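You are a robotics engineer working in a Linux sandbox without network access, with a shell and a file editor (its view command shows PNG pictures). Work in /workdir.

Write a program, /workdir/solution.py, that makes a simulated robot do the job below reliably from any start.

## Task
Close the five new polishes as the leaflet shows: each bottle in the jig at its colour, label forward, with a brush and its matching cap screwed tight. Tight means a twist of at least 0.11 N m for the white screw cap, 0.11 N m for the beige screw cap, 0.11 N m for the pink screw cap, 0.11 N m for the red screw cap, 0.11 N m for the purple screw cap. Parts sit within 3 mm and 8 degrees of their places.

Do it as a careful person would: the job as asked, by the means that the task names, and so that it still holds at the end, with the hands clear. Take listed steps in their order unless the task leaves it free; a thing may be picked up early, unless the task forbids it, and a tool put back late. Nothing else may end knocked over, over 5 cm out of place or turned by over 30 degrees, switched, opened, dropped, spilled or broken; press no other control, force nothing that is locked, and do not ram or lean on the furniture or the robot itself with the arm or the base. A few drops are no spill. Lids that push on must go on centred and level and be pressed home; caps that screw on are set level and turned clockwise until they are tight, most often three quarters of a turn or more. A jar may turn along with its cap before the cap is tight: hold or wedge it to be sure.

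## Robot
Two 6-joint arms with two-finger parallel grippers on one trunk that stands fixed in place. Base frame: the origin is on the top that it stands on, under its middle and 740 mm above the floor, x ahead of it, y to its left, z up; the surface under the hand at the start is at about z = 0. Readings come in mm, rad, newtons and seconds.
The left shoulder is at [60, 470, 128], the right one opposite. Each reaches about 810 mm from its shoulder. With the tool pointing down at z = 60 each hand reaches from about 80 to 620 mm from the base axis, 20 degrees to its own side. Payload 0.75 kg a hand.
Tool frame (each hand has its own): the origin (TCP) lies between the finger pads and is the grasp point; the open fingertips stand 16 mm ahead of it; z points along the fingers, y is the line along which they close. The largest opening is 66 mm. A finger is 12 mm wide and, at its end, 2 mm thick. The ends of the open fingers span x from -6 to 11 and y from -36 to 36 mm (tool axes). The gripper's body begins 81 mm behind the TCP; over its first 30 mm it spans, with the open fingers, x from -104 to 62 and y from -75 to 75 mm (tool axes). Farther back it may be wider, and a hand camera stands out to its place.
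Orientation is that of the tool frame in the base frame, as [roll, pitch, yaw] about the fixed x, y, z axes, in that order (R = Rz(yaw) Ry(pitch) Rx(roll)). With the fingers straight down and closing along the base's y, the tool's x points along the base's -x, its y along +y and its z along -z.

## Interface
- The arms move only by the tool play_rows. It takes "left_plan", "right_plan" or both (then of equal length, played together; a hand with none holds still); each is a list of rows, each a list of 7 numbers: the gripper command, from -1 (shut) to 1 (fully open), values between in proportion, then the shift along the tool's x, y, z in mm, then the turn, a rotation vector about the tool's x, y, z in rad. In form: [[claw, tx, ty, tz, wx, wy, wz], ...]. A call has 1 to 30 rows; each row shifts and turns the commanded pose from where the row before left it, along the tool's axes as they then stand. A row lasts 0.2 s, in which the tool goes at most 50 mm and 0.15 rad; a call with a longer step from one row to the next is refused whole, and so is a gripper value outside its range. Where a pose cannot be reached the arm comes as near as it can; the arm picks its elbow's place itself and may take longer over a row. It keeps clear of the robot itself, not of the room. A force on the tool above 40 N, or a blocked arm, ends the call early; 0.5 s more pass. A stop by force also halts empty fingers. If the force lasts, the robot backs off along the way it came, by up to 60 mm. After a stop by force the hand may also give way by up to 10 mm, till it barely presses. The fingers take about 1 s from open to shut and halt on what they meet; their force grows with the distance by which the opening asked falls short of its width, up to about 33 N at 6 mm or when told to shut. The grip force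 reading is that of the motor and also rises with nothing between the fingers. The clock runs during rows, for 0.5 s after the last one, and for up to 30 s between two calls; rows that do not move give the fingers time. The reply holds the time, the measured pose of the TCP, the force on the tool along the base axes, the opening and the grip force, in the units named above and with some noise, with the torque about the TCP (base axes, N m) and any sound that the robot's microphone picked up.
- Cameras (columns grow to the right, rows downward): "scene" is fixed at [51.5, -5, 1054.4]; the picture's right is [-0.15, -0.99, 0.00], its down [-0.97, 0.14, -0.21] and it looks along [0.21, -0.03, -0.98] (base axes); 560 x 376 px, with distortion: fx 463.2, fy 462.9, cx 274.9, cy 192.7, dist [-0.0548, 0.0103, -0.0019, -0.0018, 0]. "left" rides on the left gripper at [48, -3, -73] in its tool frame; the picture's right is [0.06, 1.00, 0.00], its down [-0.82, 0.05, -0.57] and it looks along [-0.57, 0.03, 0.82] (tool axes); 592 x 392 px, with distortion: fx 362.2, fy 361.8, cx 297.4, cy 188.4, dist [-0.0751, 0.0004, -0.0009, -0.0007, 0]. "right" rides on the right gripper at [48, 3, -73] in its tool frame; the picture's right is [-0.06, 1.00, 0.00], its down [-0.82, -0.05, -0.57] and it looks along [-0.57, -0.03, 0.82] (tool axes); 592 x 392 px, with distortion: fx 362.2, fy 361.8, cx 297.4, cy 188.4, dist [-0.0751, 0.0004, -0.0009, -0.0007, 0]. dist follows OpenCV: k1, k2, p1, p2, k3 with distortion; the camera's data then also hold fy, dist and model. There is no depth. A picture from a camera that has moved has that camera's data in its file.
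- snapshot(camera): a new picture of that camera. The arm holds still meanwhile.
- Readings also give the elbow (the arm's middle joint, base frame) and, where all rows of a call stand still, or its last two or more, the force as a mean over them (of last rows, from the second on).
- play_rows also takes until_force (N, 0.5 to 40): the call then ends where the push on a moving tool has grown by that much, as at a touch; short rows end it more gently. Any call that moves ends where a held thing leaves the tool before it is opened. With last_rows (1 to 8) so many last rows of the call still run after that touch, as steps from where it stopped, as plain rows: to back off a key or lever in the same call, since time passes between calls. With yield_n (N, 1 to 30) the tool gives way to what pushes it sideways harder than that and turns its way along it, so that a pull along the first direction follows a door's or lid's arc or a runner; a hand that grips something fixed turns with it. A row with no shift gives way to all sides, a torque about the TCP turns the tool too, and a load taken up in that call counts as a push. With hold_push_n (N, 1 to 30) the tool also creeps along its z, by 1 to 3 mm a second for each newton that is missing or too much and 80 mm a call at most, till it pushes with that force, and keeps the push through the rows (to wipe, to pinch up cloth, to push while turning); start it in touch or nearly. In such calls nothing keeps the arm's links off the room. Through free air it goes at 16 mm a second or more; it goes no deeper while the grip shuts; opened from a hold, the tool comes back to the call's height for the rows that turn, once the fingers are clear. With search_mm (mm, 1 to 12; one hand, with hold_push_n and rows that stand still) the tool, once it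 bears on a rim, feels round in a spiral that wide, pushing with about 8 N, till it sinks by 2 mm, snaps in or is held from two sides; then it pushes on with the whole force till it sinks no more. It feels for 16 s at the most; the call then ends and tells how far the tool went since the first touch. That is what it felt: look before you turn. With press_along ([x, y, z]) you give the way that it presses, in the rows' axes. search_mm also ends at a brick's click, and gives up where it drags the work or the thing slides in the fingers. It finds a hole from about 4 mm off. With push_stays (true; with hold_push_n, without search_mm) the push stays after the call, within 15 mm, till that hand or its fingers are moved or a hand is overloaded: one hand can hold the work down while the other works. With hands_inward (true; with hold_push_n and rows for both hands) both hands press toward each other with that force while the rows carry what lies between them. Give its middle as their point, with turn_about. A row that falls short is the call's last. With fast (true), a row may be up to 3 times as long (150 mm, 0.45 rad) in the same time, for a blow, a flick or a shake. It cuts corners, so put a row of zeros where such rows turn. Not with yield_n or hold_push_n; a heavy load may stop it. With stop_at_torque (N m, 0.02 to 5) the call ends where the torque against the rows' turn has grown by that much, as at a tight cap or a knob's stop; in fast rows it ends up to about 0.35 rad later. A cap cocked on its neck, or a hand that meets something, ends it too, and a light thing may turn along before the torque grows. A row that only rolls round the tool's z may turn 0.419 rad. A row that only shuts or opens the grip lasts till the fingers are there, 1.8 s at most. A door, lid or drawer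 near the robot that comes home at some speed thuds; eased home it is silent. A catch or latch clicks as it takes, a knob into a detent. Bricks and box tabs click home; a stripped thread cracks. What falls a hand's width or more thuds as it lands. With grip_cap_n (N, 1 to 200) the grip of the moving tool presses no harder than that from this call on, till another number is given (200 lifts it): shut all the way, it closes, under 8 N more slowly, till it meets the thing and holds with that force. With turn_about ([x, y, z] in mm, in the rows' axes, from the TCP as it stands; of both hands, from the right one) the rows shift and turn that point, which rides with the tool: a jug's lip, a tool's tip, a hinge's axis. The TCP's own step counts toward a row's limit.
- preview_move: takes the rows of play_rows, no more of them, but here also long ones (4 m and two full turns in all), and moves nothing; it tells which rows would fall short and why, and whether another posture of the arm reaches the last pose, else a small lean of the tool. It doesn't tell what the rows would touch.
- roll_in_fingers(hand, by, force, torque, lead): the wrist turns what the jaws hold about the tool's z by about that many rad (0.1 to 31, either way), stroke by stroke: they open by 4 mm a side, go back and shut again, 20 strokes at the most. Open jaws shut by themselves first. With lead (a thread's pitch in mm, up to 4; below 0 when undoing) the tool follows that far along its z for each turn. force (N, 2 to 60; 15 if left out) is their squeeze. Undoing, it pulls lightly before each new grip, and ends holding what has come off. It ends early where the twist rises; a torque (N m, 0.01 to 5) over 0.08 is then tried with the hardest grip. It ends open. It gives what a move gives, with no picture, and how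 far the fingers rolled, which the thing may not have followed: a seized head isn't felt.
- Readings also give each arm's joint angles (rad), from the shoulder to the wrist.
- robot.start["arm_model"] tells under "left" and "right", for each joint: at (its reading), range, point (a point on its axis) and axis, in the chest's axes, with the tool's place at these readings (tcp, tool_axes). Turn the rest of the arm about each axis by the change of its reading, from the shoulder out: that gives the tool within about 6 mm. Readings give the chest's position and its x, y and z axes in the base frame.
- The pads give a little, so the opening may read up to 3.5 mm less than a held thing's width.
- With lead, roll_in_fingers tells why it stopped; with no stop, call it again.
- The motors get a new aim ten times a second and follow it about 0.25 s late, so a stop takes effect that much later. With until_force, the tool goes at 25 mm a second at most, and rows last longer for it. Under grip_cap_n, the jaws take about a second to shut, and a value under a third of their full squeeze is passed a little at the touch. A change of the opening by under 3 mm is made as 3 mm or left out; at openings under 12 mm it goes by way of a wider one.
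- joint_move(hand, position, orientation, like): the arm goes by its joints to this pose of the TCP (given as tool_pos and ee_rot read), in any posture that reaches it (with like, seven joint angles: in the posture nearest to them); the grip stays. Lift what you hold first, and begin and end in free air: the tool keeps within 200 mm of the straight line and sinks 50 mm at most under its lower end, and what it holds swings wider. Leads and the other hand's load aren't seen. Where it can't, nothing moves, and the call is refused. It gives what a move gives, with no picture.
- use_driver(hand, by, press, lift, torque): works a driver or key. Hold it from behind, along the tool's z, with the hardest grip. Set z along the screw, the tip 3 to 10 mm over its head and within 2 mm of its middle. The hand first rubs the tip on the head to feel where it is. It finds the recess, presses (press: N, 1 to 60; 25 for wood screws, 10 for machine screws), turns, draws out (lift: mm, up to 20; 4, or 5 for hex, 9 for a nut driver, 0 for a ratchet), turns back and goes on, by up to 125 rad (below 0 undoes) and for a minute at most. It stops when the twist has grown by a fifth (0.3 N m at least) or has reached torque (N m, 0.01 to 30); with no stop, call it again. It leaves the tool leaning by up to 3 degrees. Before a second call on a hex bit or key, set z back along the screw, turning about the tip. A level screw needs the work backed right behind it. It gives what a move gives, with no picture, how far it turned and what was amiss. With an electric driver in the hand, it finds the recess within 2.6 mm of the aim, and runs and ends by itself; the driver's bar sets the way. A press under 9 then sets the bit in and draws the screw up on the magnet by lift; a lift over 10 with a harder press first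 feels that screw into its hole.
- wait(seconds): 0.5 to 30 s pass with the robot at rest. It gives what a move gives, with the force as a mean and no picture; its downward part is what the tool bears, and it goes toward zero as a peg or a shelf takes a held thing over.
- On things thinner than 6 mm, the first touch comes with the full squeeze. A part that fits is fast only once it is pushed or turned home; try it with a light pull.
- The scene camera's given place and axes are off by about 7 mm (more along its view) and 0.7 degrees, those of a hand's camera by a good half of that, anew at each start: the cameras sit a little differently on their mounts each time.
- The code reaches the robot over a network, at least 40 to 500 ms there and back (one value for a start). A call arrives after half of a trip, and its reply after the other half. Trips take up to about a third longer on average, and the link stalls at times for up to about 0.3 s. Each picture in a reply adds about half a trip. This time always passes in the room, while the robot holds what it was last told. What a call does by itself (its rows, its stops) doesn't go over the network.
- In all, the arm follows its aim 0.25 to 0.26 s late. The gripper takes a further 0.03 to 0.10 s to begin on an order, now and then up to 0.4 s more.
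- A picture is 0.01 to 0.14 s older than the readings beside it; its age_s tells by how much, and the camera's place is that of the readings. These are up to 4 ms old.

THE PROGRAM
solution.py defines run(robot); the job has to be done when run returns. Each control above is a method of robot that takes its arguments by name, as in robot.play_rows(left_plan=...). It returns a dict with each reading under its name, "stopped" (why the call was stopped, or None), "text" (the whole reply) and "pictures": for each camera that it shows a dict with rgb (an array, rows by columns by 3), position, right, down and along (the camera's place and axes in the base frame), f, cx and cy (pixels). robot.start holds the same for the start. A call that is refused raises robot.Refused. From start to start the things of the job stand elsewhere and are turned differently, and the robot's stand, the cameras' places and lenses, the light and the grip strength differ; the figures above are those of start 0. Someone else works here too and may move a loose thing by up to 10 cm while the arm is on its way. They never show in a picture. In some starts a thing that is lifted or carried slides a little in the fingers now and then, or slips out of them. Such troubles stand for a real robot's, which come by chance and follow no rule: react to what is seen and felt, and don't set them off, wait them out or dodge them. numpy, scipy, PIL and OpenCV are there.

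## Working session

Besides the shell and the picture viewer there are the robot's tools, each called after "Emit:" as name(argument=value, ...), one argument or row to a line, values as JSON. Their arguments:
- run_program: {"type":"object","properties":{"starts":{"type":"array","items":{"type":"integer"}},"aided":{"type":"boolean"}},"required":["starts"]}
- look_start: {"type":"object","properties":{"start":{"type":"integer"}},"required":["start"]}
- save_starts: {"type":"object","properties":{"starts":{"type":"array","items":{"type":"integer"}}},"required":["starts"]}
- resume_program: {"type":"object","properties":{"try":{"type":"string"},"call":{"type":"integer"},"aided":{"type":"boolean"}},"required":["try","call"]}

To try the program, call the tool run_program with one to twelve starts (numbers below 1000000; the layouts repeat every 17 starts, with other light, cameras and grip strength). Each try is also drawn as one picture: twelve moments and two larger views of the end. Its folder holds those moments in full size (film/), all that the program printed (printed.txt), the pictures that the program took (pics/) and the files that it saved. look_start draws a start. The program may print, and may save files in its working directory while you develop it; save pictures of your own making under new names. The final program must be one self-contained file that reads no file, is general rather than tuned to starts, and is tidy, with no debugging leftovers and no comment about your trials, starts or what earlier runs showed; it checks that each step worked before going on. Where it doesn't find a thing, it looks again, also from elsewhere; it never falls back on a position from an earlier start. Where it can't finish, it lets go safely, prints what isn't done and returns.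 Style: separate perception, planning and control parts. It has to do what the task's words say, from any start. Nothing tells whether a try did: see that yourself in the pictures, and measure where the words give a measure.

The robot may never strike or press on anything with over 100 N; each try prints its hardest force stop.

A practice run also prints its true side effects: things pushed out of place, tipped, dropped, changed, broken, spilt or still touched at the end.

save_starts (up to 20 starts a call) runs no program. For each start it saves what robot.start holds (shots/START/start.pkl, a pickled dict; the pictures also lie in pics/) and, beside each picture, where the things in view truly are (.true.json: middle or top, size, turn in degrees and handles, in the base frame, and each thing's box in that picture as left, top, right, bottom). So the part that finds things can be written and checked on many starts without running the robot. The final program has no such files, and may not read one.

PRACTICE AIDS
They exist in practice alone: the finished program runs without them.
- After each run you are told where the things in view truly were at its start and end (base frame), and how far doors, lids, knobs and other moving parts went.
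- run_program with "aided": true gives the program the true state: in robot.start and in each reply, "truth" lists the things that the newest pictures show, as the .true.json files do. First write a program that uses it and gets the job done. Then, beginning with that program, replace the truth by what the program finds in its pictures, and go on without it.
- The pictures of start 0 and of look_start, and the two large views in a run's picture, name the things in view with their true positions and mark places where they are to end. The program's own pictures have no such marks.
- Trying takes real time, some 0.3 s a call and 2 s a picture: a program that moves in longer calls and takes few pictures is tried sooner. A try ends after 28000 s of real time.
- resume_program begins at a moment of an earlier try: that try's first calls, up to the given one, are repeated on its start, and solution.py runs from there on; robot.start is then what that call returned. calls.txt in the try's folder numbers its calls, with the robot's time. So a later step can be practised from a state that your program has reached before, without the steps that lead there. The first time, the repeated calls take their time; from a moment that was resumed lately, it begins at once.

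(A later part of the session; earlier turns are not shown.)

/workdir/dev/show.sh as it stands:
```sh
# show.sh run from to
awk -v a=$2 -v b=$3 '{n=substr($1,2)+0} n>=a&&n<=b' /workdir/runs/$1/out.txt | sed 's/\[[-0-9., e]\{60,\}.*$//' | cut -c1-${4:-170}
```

Emit:
run_program(
  starts=[200001,200002,200003,200004,100023,100025,100029,100030,100039,100041],
  aided=true,
)

```text
start 200001: the program ran to its end; ended at 2312 s after 1299 calls; force stops 0; side effects: none; picture: runs/029_start200001/film.png
truly, at the start (base frame, mm): capping jig middle [275.0, 51.0, 12.0], turned 83.0 degrees; square white bottle middle [247.0, 307.0, 34.0], turned 149.0 degrees; polish brush middle [303.0, -144.0, 38.0], turned -90.0 degrees; square beige bottle middle [296.0, 256.0, 34.0], turned -90.0 degrees; polish brush middle [303.0, -181.0, 38.0], turned -90.0 degrees; square pink bottle middle [224.0, 380.0, 34.0], turned -90.0 degrees; polish brush middle [303.0, -218.0, 38.0], turned -90.0 degrees; square red bottle middle [296.0, 318.0, 34.0], turned -90.0 degrees; polish brush middle [303.0, -255.0, 38.0], turned -90.0 degrees; square purple bottle middle [224.0, 256.0, 34.0], turned -90.0 degrees; polish brush middle [303.0, -292.0, 38.0], turned -90.0 degrees; white screw cap middle [186.0, -284.0, 19.0], turned 42.0 degrees; beige screw cap middle [148.0, -220.0, 11.0], turned -118.0 degrees; pink screw cap middle [134.0, -339.0, 11.0], turned 55.0 degrees; red screw cap middle [221.0, -137.0, 19.0], turned -7.0 degrees; purple screw cap middle [240.0, -218.0, 24.0], turned -90.0 degrees
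truly, at the end (base frame, mm): capping jig middle [275.0, 51.0, 12.0], turned 83.0 degrees; square white bottle middle [256.0, -55.0, 36.0], turned 81.0 degrees; polish brush middle [269.0, 52.0, 45.0], turned -142.0 degrees; square beige bottle middle [263.0, -2.0, 36.0], turned 81.0 degrees; square pink bottle middle [269.0, 52.0, 36.0], turned 81.0 degrees; polish brush middle [263.0, -1.0, 45.0], turned 4.0 degrees; square red bottle middle [275.0, 106.0, 36.0], turned 81.0 degrees; square purple bottle middle [282.0, 159.0, 36.0], turned 81.0 degrees; white screw cap middle [256.0, -55.0, 65.0], turned 119.0 degrees; beige screw cap middle [263.0, -2.0, 65.0], turned -103.0 degrees; pink screw cap middle [269.0, 52.0, 65.0], turned -96.0 degrees; red screw cap middle [275.0, 106.0, 65.0], turned 169.0 degrees; purple screw cap middle [282.0, 159.0, 65.0], turned -42.0 degrees; bottle board middle [260.0, 318.0, 4.0], turned -90.0 degrees; cap board middle [258.0, -219.0, 27.0], turned -90.0 degrees; swatch display leaflet middle [359.0, -840.0, 153.0], turned -90.0 degrees
setback: test drop
setback: the brush did not get to its place
setback: test drop
setback: the brush did not get to its place
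setback: test drop
setback: the brush did not get to its place
setback: test drop
setback: the brush did not get to its place
setback: test drop
setback: the brush did not get to its place
setback: something was moved near the brush
setback: something was moved near the brush
white polish: closed
beige polish: closed
pink polish: closed
red polish: closed
purple polish: closed

start 200002: the program ran to its end; ended at 1943 s after 1159 calls; force stops 0; side effects: none; picture: runs/029_start200002/film.png
truly, at the start (base frame, mm): capping jig middle [200.0, 0.0, 12.0], turned -90.0 degrees; square white bottle middle [179.0, 251.0, 34.0], turned -176.0 degrees; polish brush middle [222.0, -194.0, 38.0], turned -97.0 degrees; square beige bottle middle [246.0, 206.0, 34.0], turned -90.0 degrees; polish brush middle [217.0, -231.0, 38.0], turned -97.0 degrees; square pink bottle middle [174.0, 330.0, 34.0], turned -90.0 degrees; polish brush middle [213.0, -267.0, 38.0], turned -97.0 degrees; square red bottle middle [246.0, 268.0, 34.0], turned -90.0 degrees; polish brush middle [208.0, -304.0, 38.0], turned -97.0 degrees; square purple bottle middle [174.0, 206.0, 34.0], turned -90.0 degrees; polish brush middle [203.0, -341.0, 38.0], turned -97.0 degrees; white screw cap middle [291.0, -405.0, 11.0], turned -48.0 degrees; beige screw cap middle [160.0, -184.0, 24.0], turned -97.0 degrees; pink screw cap middle [216.0, -422.0, 11.0], turned 51.0 degrees; red screw cap middle [124.0, -216.0, 24.0], turned -97.0 degrees; purple screw cap middle [166.0, -319.0, 19.0], turned -118.0 degrees
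truly, at the end (base frame, mm): capping jig middle [200.0, 0.0, 12.0], turned -90.0 degrees; square white bottle middle [206.0, 108.0, 36.0], turned -92.0 degrees; polish brush middle [206.0, 0.0, 45.0], turned -77.0 degrees; square beige bottle middle [206.0, 54.0, 36.0], turned -92.0 degrees; square pink bottle middle [206.0, 0.0, 36.0], turned -93.0 degrees; square red bottle middle [206.0, -54.0, 36.0], turned -92.0 degrees; square purple bottle middle [206.0, -108.0, 36.0], turned -92.0 degrees; polish brush middle [206.0, 54.0, 45.0], turned -171.0 degrees; white screw cap middle [206.0, 108.0, 65.0], turned -163.0 degrees; beige screw cap middle [206.0, 54.0, 65.0], turned 106.0 degrees; pink screw cap middle [206.0, 0.0, 65.0], turned 173.0 degrees; red screw cap middle [206.0, -54.0, 65.0], turned 74.0 degrees; purple screw cap middle [206.0, -108.0, 65.0], turned 128.0 degrees; cap board middle [169.0, -263.0, 27.0], turned -98.0 degrees; bottle board middle [210.0, 268.0, 4.0], turned -90.0 degrees
setback: test drop
setback: the brush did not get to its place
setback: test drop
setback: the brush did not get to its place
setback: test drop
setback: the brush did not get to its place
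setback: test drop
setback: the brush did not get to its place
white polish: closed
beige polish: closed
pink polish: closed
red polish: closed
purple polish: closed

start 200003: the program ran to its end; ended at 2146 s after 1110 calls; force stops 0; side effects: none; picture: runs/029_start200003/film.png
truly, at the start (base frame, mm): capping jig middle [235.0, 56.0, 12.0], turned -150.0 degrees; square white bottle middle [224.0, 318.0, 34.0], turned -90.0 degrees; polish brush middle [303.0, -144.0, 38.0], turned -90.0 degrees; square beige bottle middle [276.0, 257.0, 34.0], turned 152.0 degrees; polish brush middle [303.0, -181.0, 38.0], turned -90.0 degrees; square pink bottle middle [245.0, 379.0, 34.0], turned 145.0 degrees; polish brush middle [303.0, -218.0, 38.0], turned -90.0 degrees; square red bottle middle [296.0, 353.0, 34.0], turned 6.0 degrees; polish brush middle [303.0, -255.0, 38.0], turned -90.0 degrees; square purple bottle middle [224.0, 256.0, 34.0], turned -90.0 degrees; polish brush middle [303.0, -292.0, 38.0], turned -90.0 degrees; beige screw cap middle [157.0, -100.0, 11.0], turned 149.0 degrees; purple screw cap middle [254.0, -181.0, 19.0], turned -49.0 degrees; cap board middle [260.0, -218.0, 27.0], turned -90.0 degrees; polish batch leaflet middle [502.0, -2.0, 133.0], turned -84.0 degrees; bottle board middle [260.0, 318.0, 4.0], turned -90.0 degrees
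truly, at the end (base frame, mm): capping jig middle [235.0, 56.0, 12.0], turned -150.0 degrees; square white bottle middle [331.0, 105.0, 36.0], turned -152.0 degrees; square beige bottle middle [285.0, 78.0, 36.0], turned -152.0 degrees; square pink bottle middle [238.0, 51.0, 36.0], turned -152.0 degrees; square red bottle middle [191.0, 24.0, 36.0], turned -152.0 degrees; square purple bottle middle [145.0, -3.0, 36.0], turned -151.0 degrees; white screw cap middle [331.0, 105.0, 65.0], turned -113.0 degrees; beige screw cap middle [285.0, 78.0, 65.0], turned 163.0 degrees; pink screw cap middle [238.0, 51.0, 65.0], turned 70.0 degrees; red screw cap middle [191.0, 24.0, 65.0], turned -82.0 degrees; purple screw cap middle [145.0, -3.0, 65.0], turned 26.0 degrees; bottle board middle [260.0, 318.0, 4.0], turned -90.0 degrees; cap board middle [259.0, -219.0, 27.0], turned -90.0 degrees; swatch display leaflet middle [359.0, -840.0, 153.0], turned -90.0 degrees
setback: test drop
setback: the brush did not get to its place
white polish: closed
beige polish: closed
pink polish: closed
red polish: closed
purple polish: closed

start 200004: the program ran to its end; ended at 1910 s after 1120 calls; force stops 0; side effects: none; picture: runs/029_start200004/film.png
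truly, at the start (base frame, mm): capping jig middle [224.0, 70.0, 12.0], turned -70.0 degrees; square white bottle middle [224.0, 318.0, 34.0], turned -90.0 degrees; polish brush middle [303.0, -144.0, 38.0], turned -90.0 degrees; square beige bottle middle [296.0, 256.0, 34.0], turned -90.0 degrees; polish brush middle [303.0, -181.0, 38.0], turned -90.0 degrees; square pink bottle middle [224.0, 380.0, 34.0], turned -90.0 degrees; polish brush middle [303.0, -218.0, 38.0], turned -90.0 degrees; square red bottle middle [296.0, 318.0, 34.0], turned -90.0 degrees; polish brush middle [303.0, -255.0, 38.0], turned -90.0 degrees; square purple bottle middle [224.0, 256.0, 34.0], turned -90.0 degrees; polish brush middle [303.0, -292.0, 38.0], turned -90.0 degrees; white screw cap middle [195.0, -272.0, 19.0], turned 134.0 degrees; beige screw cap middle [290.0, -83.0, 11.0], turned -13.0 degrees; pink screw cap middle [135.0, -324.0, 11.0], turned -35.0 degrees; red screw cap middle [99.0, -102.0, 11.0], turned 131.0 degrees; purple screw cap middle [270.0, -220.0, 19.0], turned 109.0 degrees
truly, at the end (base frame, mm): capping jig middle [224.0, 70.0, 12.0], turned -70.0 degrees; square white bottle middle [193.0, 173.0, 36.0], turned -72.0 degrees; square beige bottle middle [212.0, 122.0, 36.0], turned -70.0 degrees; polish brush middle [265.0, 78.0, 4.0], turned -145.0 degrees; square pink bottle middle [230.0, 72.0, 36.0], turned -72.0 degrees; square red bottle middle [249.0, 21.0, 36.0], turned -72.0 degrees; square purple bottle middle [267.0, -29.0, 36.0], turned -72.0 degrees; white screw cap middle [193.0, 173.0, 65.0], turned -88.0 degrees; beige screw cap middle [290.0, -83.0, 11.0], turned -13.0 degrees; pink screw cap middle [230.0, 72.0, 65.0],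 turned 79.0 degrees; red screw cap middle [249.0, 21.0, 65.0], turned -12.0 degrees; purple screw cap middle [267.0, -29.0, 65.0], turned 172.0 degrees; bottle board middle [260.0, 318.0, 4.0], turned -90.0 degrees; cap board middle [258.0, -220.0, 27.0], turned -90.0 degrees; polish batch leaflet middle [479.0, 80.0, 133.0], turned -90.0 degrees
setback: the brush does not go in
setback: test drop
setback: the brush did not get to its place
setback: test drop
setback: the brush did not get to its place
setback: test drop
setback: the brush did not get to its place
setback: test drop
setback: the brush did not get to its place
setback: something was moved near the brush
setback: no hand can bring the brush to its place
setback: no hand can bring the brush to its place
setback: no hand can bring the brush to its place
setback: no hand can bring the brush to its place
white polish: closed
beige polish: not done, it has no brush
pink polish: closed
red polish: closed
purple polish: closed

start 100023: the program ran to its end; ended at 2276 s after 1328 calls; force stops 0; side effects: none; picture: runs/029_start100023/film.png
truly, at the start (base frame, mm): capping jig middle [277.0, 39.0, 12.0], turned 19.0 degrees; square white bottle middle [284.0, 304.0, 34.0], turned 82.0 degrees; polish brush middle [353.0, -144.0, 38.0], turned -90.0 degrees; square beige bottle middle [346.0, 265.0, 34.0], turned -84.0 degrees; polish brush middle [353.0, -181.0, 38.0], turned -90.0 degrees; square pink bottle middle [287.0, 381.0, 34.0], turned -114.0 degrees; polish brush middle [353.0, -218.0, 38.0], turned -90.0 degrees; square red bottle middle [340.0, 327.0, 34.0], turned -84.0 degrees; polish brush middle [353.0, -255.0, 38.0], turned -90.0 degrees; square purple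 bottle middle [275.0, 257.0, 34.0], turned -84.0 degrees; polish brush middle [353.0, -292.0, 38.0], turned -90.0 degrees; white screw cap middle [236.0, -239.0, 19.0], turned -134.0 degrees; beige screw cap middle [196.0, -67.0, 11.0], turned 139.0 degrees; pink screw cap middle [150.0, -324.0, 11.0], turned -8.0 degrees; red screw cap middle [193.0, -151.0, 11.0], turned 168.0 degrees; purple screw cap middle [319.0, -213.0, 19.0], turned 49.0 degrees
truly, at the end (base frame, mm): capping jig middle [277.0, 39.0, 12.0], turned 19.0 degrees; square white bottle middle [173.0, 10.0, 36.0], turned 17.0 degrees; square beige bottle middle [224.0, 28.0, 36.0], turned 17.0 degrees; square pink bottle middle [275.0, 45.0, 36.0], turned 17.0 degrees; square red bottle middle [326.0, 63.0, 36.0], turned 17.0 degrees; square purple bottle middle [377.0, 80.0, 36.0], turned 18.0 degrees; white screw cap middle [173.0, 10.0, 65.0], turned -91.0 degrees; beige screw cap middle [224.0, 28.0, 65.0], turned -59.0 degrees; pink screw cap middle [275.0, 45.0, 65.0], turned 135.0 degrees; red screw cap middle [326.0, 63.0, 65.0], turned -83.0 degrees; purple screw cap middle [377.0, 80.0, 65.0], turned 168.0 degrees; bottle board middle [304.0, 323.0, 4.0], turned -84.0 degrees; cap board middle [308.0, -219.0, 27.0], turned -90.0 degrees; swatch display leaflet middle [409.0, -840.0, 153.0], turned -90.0 degrees
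setback: test drop
setback: the purple bottle did not get to its place
setback: test drop
setback: the pink bottle did not get to its place
setback: something was moved near the beige bottle
setback: test drop
setback: the beige bottle did not get to its place
setback: test drop
setback: the brush did not get to its place
setback: test drop
setback: the brush did not get to its place
setback: the brush is not where it was put
setback: the brush did not get to its place
setback: something was moved near the beige cap
white polish: closed
beige polish: closed
pink polish: closed
red polish: closed
purple polish: closed

start 100025: the program ran to its end; ended at 2502 s after 1250 calls; force stops 0; side effects: none; picture: runs/029_start100025/film.png
truly, at the start (base frame, mm): capping jig middle [200.0, 0.0, 12.0], turned -90.0 degrees; square white bottle middle [179.0, 251.0, 34.0], turned -176.0 degrees; square beige bottle middle [246.0, 206.0, 34.0], turned -90.0 degrees; square pink bottle middle [174.0, 330.0, 34.0], turned -90.0 degrees; square red bottle middle [246.0, 268.0, 34.0], turned -90.0 degrees; square purple bottle middle [174.0, 206.0, 34.0], turned -90.0 degrees; white screw cap middle [291.0, -405.0, 11.0], turned -48.0 degrees; beige screw cap middle [160.0, -184.0, 24.0], turned -97.0 degrees; pink screw cap middle [216.0, -422.0, 11.0], turned 51.0 degrees; red screw cap middle [124.0, -216.0, 24.0], turned -97.0 degrees; purple screw cap middle [166.0, -319.0, 19.0], turned -118.0 degrees; polish batch leaflet middle [432.0, 6.0, 133.0], turned -86.0 degrees; cap board middle [170.0, -262.0, 27.0], turned -97.0 degrees; bottle board middle [210.0, 268.0, 4.0], turned -90.0 degrees
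truly, at the end (base frame, mm): capping jig middle [200.0, 0.0, 12.0], turned -90.0 degrees; square white bottle middle [206.0, 108.0, 36.0], turned -92.0 degrees; square beige bottle middle [206.0, 54.0, 36.0], turned -92.0 degrees; square pink bottle middle [206.0, 0.0, 36.0], turned -92.0 degrees; polish brush middle [206.0, 0.0, 45.0], turned 100.0 degrees; square red bottle middle [206.0, -54.0, 36.0], turned -92.0 degrees; polish brush middle [206.0, 55.0, 45.0], turned 142.0 degrees; square purple bottle middle [206.0, -108.0, 36.0], turned -92.0 degrees; white screw cap middle [206.0, 108.0, 65.0], turned -163.0 degrees; beige screw cap middle [206.0, 54.0, 65.0], turned 92.0 degrees; pink screw cap middle [206.0, 0.0, 65.0], turned -172.0 degrees; red screw cap middle [206.0, -54.0, 65.0], turned 179.0 degrees; purple screw cap middle [206.0, -108.0, 65.0], turned 135.0 degrees; cap board middle [169.0, -263.0, 27.0], turned -98.0 degrees; bottle board middle [210.0, 268.0, 4.0], turned -90.0 degrees
setback: test drop
setback: the purple bottle did not get to its place
setback: test drop
setback: the red bottle did not get to its place
setback: test drop
setback: the brush did not get to its place
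setback: test drop
setback: the brush did not get to its place
setback: something was moved near the brush
setback: test drop
setback: the brush did not get to its place
setback: the brush cannot be set the way it is held
setback: the brush cannot be set the way it is held
setback: the brush cannot be set the way it is held
setback: the brush had to be put down
white polish: closed
beige polish: closed
pink polish: closed
red polish: closed
purple polish: closed

start 100029: the program ran to its end; ended at 2004 s after 1138 calls; force stops 0; side effects: none; picture: runs/029_start100029/film.png
truly, at the start (base frame, mm): capping jig middle [300.0, 0.0, 12.0], turned -90.0 degrees; square white bottle middle [273.0, 267.0, 34.0], turned -80.0 degrees; polish brush middle [353.0, -194.0, 38.0], turned -90.0 degrees; square beige bottle middle [355.0, 219.0, 34.0], turned -80.0 degrees; polish brush middle [353.0, -231.0, 38.0], turned -90.0 degrees; square pink bottle middle [263.0, 328.0, 34.0], turned -80.0 degrees; polish brush middle [353.0, -268.0, 38.0], turned -90.0 degrees; square red bottle middle [319.0, 296.0, 34.0], turned 64.0 degrees; polish brush middle [353.0, -305.0, 38.0], turned -90.0 degrees; square purple bottle middle [284.0, 206.0, 34.0], turned -80.0 degrees; polish brush middle [353.0, -342.0, 38.0], turned -90.0 degrees; white screw cap middle [195.0, -306.0, 11.0], turned -176.0 degrees; beige screw cap middle [214.0, -179.0, 16.0], turned 169.0 degrees; pink screw cap middle [187.0, -362.0, 11.0], turned -67.0 degrees; red screw cap middle [276.0, -178.0, 19.0], turned 51.0 degrees; purple screw cap middle [305.0, -232.0, 19.0], turned -74.0 degrees
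truly, at the end (base frame, mm): capping jig middle [300.0, 0.0, 12.0], turned -90.0 degrees; square white bottle middle [306.0, 108.0, 36.0], turned -92.0 degrees; square beige bottle middle [306.0, 54.0, 36.0], turned -92.0 degrees; polish brush middle [306.0, -54.0, 45.0], turned -39.0 degrees; square pink bottle middle [306.0, 0.0, 36.0], turned -92.0 degrees; square red bottle middle [306.0, -54.0, 36.0], turned -92.0 degrees; polish brush middle [306.0, -1.0, 45.0], turned 1.0 degrees; square purple bottle middle [306.0, -108.0, 36.0], turned -92.0 degrees; white screw cap middle [306.0, 108.0, 65.0], turned 53.0 degrees; beige screw cap middle [306.0, 54.0, 65.0], turned 138.0 degrees; pink screw cap middle [306.0, 0.0, 65.0], turned 146.0 degrees; red screw cap middle [306.0, -54.0, 65.0], turned -82.0 degrees; purple screw cap middle [306.0, -108.0, 65.0], turned -50.0 degrees; cap board middle [309.0, -269.0, 27.0], turned -90.0 degrees; bottle board middle [309.0, 274.0, 4.0], turned -80.0 degrees
setback: test drop
setback: the purple bottle did not get to its place
setback: test drop
setback: the red bottle did not get to its place
setback: no hand can bring the red bottle to its place
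setback: no hand can bring the red bottle to its place
setback: no hand can bring the red bottle to its place
setback: test drop
setback: the pink bottle did not get to its place
setback: test drop
setback: the brush did not get to its place
setback: test drop
setback: the brush did not get to its place
setback: something was moved near the beige cap
white polish: closed
beige polish: closed
pink polish: closed
red polish: closed
purple polish: closed

start 100030: the program ran to its end; ended at 2236 s after 1102 calls; force stops 0; side effects: none; picture: runs/029_start100030/film.png
truly, at the start (base frame, mm): capping jig middle [250.0, 50.0, 12.0], turned -90.0 degrees; square white bottle middle [232.0, 323.0, 34.0], turned -92.0 degrees; polish brush middle [303.0, -144.0, 38.0], turned -90.0 degrees; square beige bottle middle [302.0, 259.0, 34.0], turned -92.0 degrees; polish brush middle [303.0, -181.0, 38.0], turned -90.0 degrees; square pink bottle middle [238.0, 367.0, 34.0], turned 98.0 degrees; polish brush middle [303.0, -218.0, 38.0], turned -90.0 degrees; square red bottle middle [304.0, 321.0, 34.0], turned -92.0 degrees; polish brush middle [303.0, -255.0, 38.0], turned -90.0 degrees; square purple bottle middle [230.0, 262.0, 34.0], turned -92.0 degrees; polish brush middle [303.0, -292.0, 38.0], turned -90.0 degrees; white screw cap middle [195.0, -240.0, 19.0], turned -80.0 degrees; beige screw cap middle [124.0, -99.0, 11.0], turned 166.0 degrees; pink screw cap middle [195.0, -386.0, 11.0], turned -122.0 degrees; red screw cap middle [180.0, -173.0, 19.0], turned -135.0 degrees; purple screw cap middle [272.0, -224.0, 19.0], turned -86.0 degrees
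truly, at the end (base frame, mm): capping jig middle [250.0, 50.0, 12.0], turned -90.0 degrees; square white bottle middle [256.0, 158.0, 36.0], turned -92.0 degrees; square beige bottle middle [256.0, 104.0, 36.0], turned -92.0 degrees; square pink bottle middle [256.0, 50.0, 36.0], turned -92.0 degrees; square red bottle middle [256.0, -4.0, 36.0], turned -92.0 degrees; square purple bottle middle [256.0, -58.0, 36.0], turned -92.0 degrees; white screw cap middle [256.0, 158.0, 65.0], turned -153.0 degrees; beige screw cap middle [256.0, 104.0, 65.0], turned 173.0 degrees; pink screw cap middle [256.0, 50.0, 65.0], turned 100.0 degrees; red screw cap middle [256.0, -4.0, 65.0], turned -172.0 degrees; purple screw cap middle [256.0, -58.0, 65.0], turned 90.0 degrees; bottle board middle [268.0, 322.0, 4.0], turned -92.0 degrees; cap board middle [259.0, -218.0, 27.0], turned -90.0 degrees; swatch display leaflet middle [359.0, -840.0, 153.0], turned -90.0 degrees
setback: test drop
setback: the purple bottle did not get to its place
setback: test drop
setback: the pink bottle did not get to its place
setback: no hand can bring the pink bottle to its place
setback: no hand can bring the pink bottle to its place
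setback: no hand can bring the pink bottle to its place
setback: test drop
setback: the pink cap did not get to its place
setback: something was moved near the red cap
setback: test drop
setback: the red cap did not get to its place
setback: test drop
white polish: closed
beige polish: closed
pink polish: closed
red polish: closed
purple polish: closed

start 100039: the program ran to its end; ended at 2567 s after 1261 calls; force stops 0; side effects: none; picture: runs/029_start100039/film.png
truly, at the start (base frame, mm): capping jig middle [300.0, -50.0, 12.0], turned -90.0 degrees; square white bottle middle [274.0, 218.0, 34.0], turned -90.0 degrees; polish brush middle [353.0, -238.0, 38.0], turned -89.0 degrees; square beige bottle middle [323.0, 156.0, 34.0], turned -120.0 degrees; polish brush middle [353.0, -275.0, 38.0], turned -89.0 degrees; square pink bottle middle [274.0, 280.0, 34.0], turned -90.0 degrees; polish brush middle [354.0, -312.0, 38.0], turned -89.0 degrees; square red bottle middle [326.0, 235.0, 34.0], turned 139.0 degrees; polish brush middle [355.0, -349.0, 38.0], turned -89.0 degrees; square purple bottle middle [274.0, 156.0, 34.0], turned -90.0 degrees; polish brush middle [355.0, -386.0, 38.0], turned -89.0 degrees; white screw cap middle [285.0, -385.0, 19.0], turned 152.0 degrees; beige screw cap middle [161.0, -175.0, 11.0], turned 134.0 degrees; pink screw cap middle [163.0, -388.0, 11.0], turned 1.0 degrees; red screw cap middle [264.0, -247.0, 19.0], turned -20.0 degrees; purple screw cap middle [306.0, -301.0, 19.0], turned -27.0 degrees
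truly, at the end (base frame, mm): capping jig middle [300.0, -50.0, 12.0], turned -90.0 degrees; square white bottle middle [306.0, 58.0, 36.0], turned -92.0 degrees; polish brush middle [306.0, -50.0, 45.0], turned 46.0 degrees; square beige bottle middle [306.0, 4.0, 36.0], turned -92.0 degrees; square pink bottle middle [306.0, -50.0, 36.0], turned -93.0 degrees; polish brush middle [307.0, 4.0, 45.0], turned 172.0 degrees; square red bottle middle [306.0, -104.0, 36.0], turned -92.0 degrees; square purple bottle middle [306.0, -158.0, 36.0], turned -92.0 degrees; white screw cap middle [306.0, 58.0, 65.0], turned 145.0 degrees; beige screw cap middle [306.0, 4.0, 65.0], turned 116.0 degrees; pink screw cap middle [306.0, -50.0, 65.0], turned -5.0 degrees; red screw cap middle [306.0, -104.0, 65.0], turned 101.0 degrees; purple screw cap middle [306.0, -158.0, 65.0], turned 111.0 degrees; cap board middle [309.0, -314.0, 27.0], turned -89.0 degrees; bottle board middle [310.0, 219.0, 4.0], turned -90.0 degrees
setback: the hand does not get down to the purple bottle
setback: test drop
setback: the purple bottle did not get to its place
setback: no hand can bring the purple bottle to its place
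setback: no hand can bring the purple bottle to its place
setback: the left arm was stopped: stopped in row 5 (left hand): the held thing left the tool; the commanded pose is now the measured one
setback: the red bottle did not get to its place
setback: the left arm was stopped: stopped in row 8 (left hand): the held thing left the tool; the commanded pose is now the measured one
setback: the beige bottle did not get to its place
setback: test drop
setback: the beige bottle did not get to its place
setback: something was moved near the beige bottle
setback: test drop
setback: the white bottle did not get to its place
setback: the hand does not get down to the purple bottle
setback: test drop
setback: the brush did not get to its place
setback: test drop
setback: the brush did not get to its place
white polish: closed
beige polish: closed
pink polish: closed
red polish: closed
purple polish: closed

start 100041: the program ran to its end; ended at 1797 s after 947 calls; force stops 0; side effects: none; picture: runs/029_start100041/film.png
truly, at the start (base frame, mm): capping jig middle [275.0, 51.0, 12.0], turned 83.0 degrees; square white bottle middle [247.0, 307.0, 34.0], turned 149.0 degrees; polish brush middle [303.0, -144.0, 38.0], turned -90.0 degrees; square beige bottle middle [296.0, 256.0, 34.0], turned -90.0 degrees; polish brush middle [303.0, -181.0, 38.0], turned -90.0 degrees; square pink bottle middle [224.0, 380.0, 34.0], turned -90.0 degrees; polish brush middle [303.0, -218.0, 38.0], turned -90.0 degrees; square red bottle middle [296.0, 318.0, 34.0], turned -90.0 degrees; polish brush middle [303.0, -255.0, 38.0], turned -90.0 degrees; square purple bottle middle [224.0, 256.0, 34.0], turned -90.0 degrees; polish brush middle [303.0,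 -292.0, 38.0], turned -90.0 degrees; white screw cap middle [186.0, -284.0, 19.0], turned 42.0 degrees; beige screw cap middle [148.0, -220.0, 11.0], turned -118.0 degrees; pink screw cap middle [134.0, -339.0, 11.0], turned 55.0 degrees; red screw cap middle [221.0, -137.0, 19.0], turned -7.0 degrees; purple screw cap middle [240.0, -218.0, 24.0], turned -90.0 degrees
truly, at the end (base frame, mm): capping jig middle [275.0, 51.0, 12.0], turned 83.0 degrees; square white bottle middle [256.0, -55.0, 36.0], turned 81.0 degrees; square beige bottle middle [263.0, -2.0, 36.0], turned 81.0 degrees; square pink bottle middle [269.0, 52.0, 36.0], turned 81.0 degrees; polish brush middle [263.0, -1.0, 45.0], turned -45.0 degrees; square red bottle middle [276.0, 106.0, 36.0], turned 81.0 degrees; square purple bottle middle [282.0, 159.0, 36.0], turned 81.0 degrees; polish brush middle [269.0, 52.0, 45.0], turned -11.0 degrees; white screw cap middle [256.0, -55.0, 65.0], turned 122.0 degrees; beige screw cap middle [263.0, -2.0, 65.0], turned -105.0 degrees; pink screw cap middle [269.0, 52.0, 65.0], turned 84.0 degrees; red screw cap middle [275.0, 106.0, 65.0], turned -25.0 degrees; purple screw cap middle [282.0, 159.0, 65.0], turned 48.0 degrees; bottle board middle [260.0, 318.0, 4.0], turned -90.0 degrees; cap board middle [259.0, -219.0, 27.0], turned -90.0 degrees; polish batch leaflet middle [527.0, 99.0, 133.0], turned -100.0 degrees
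setback: test drop
setback: the brush did not get to its place
setback: test drop
setback: the pink cap did not get to its place
white polish: closed
beige polish: closed
pink polish: closed
red polish: closed
purple polish: closed
```

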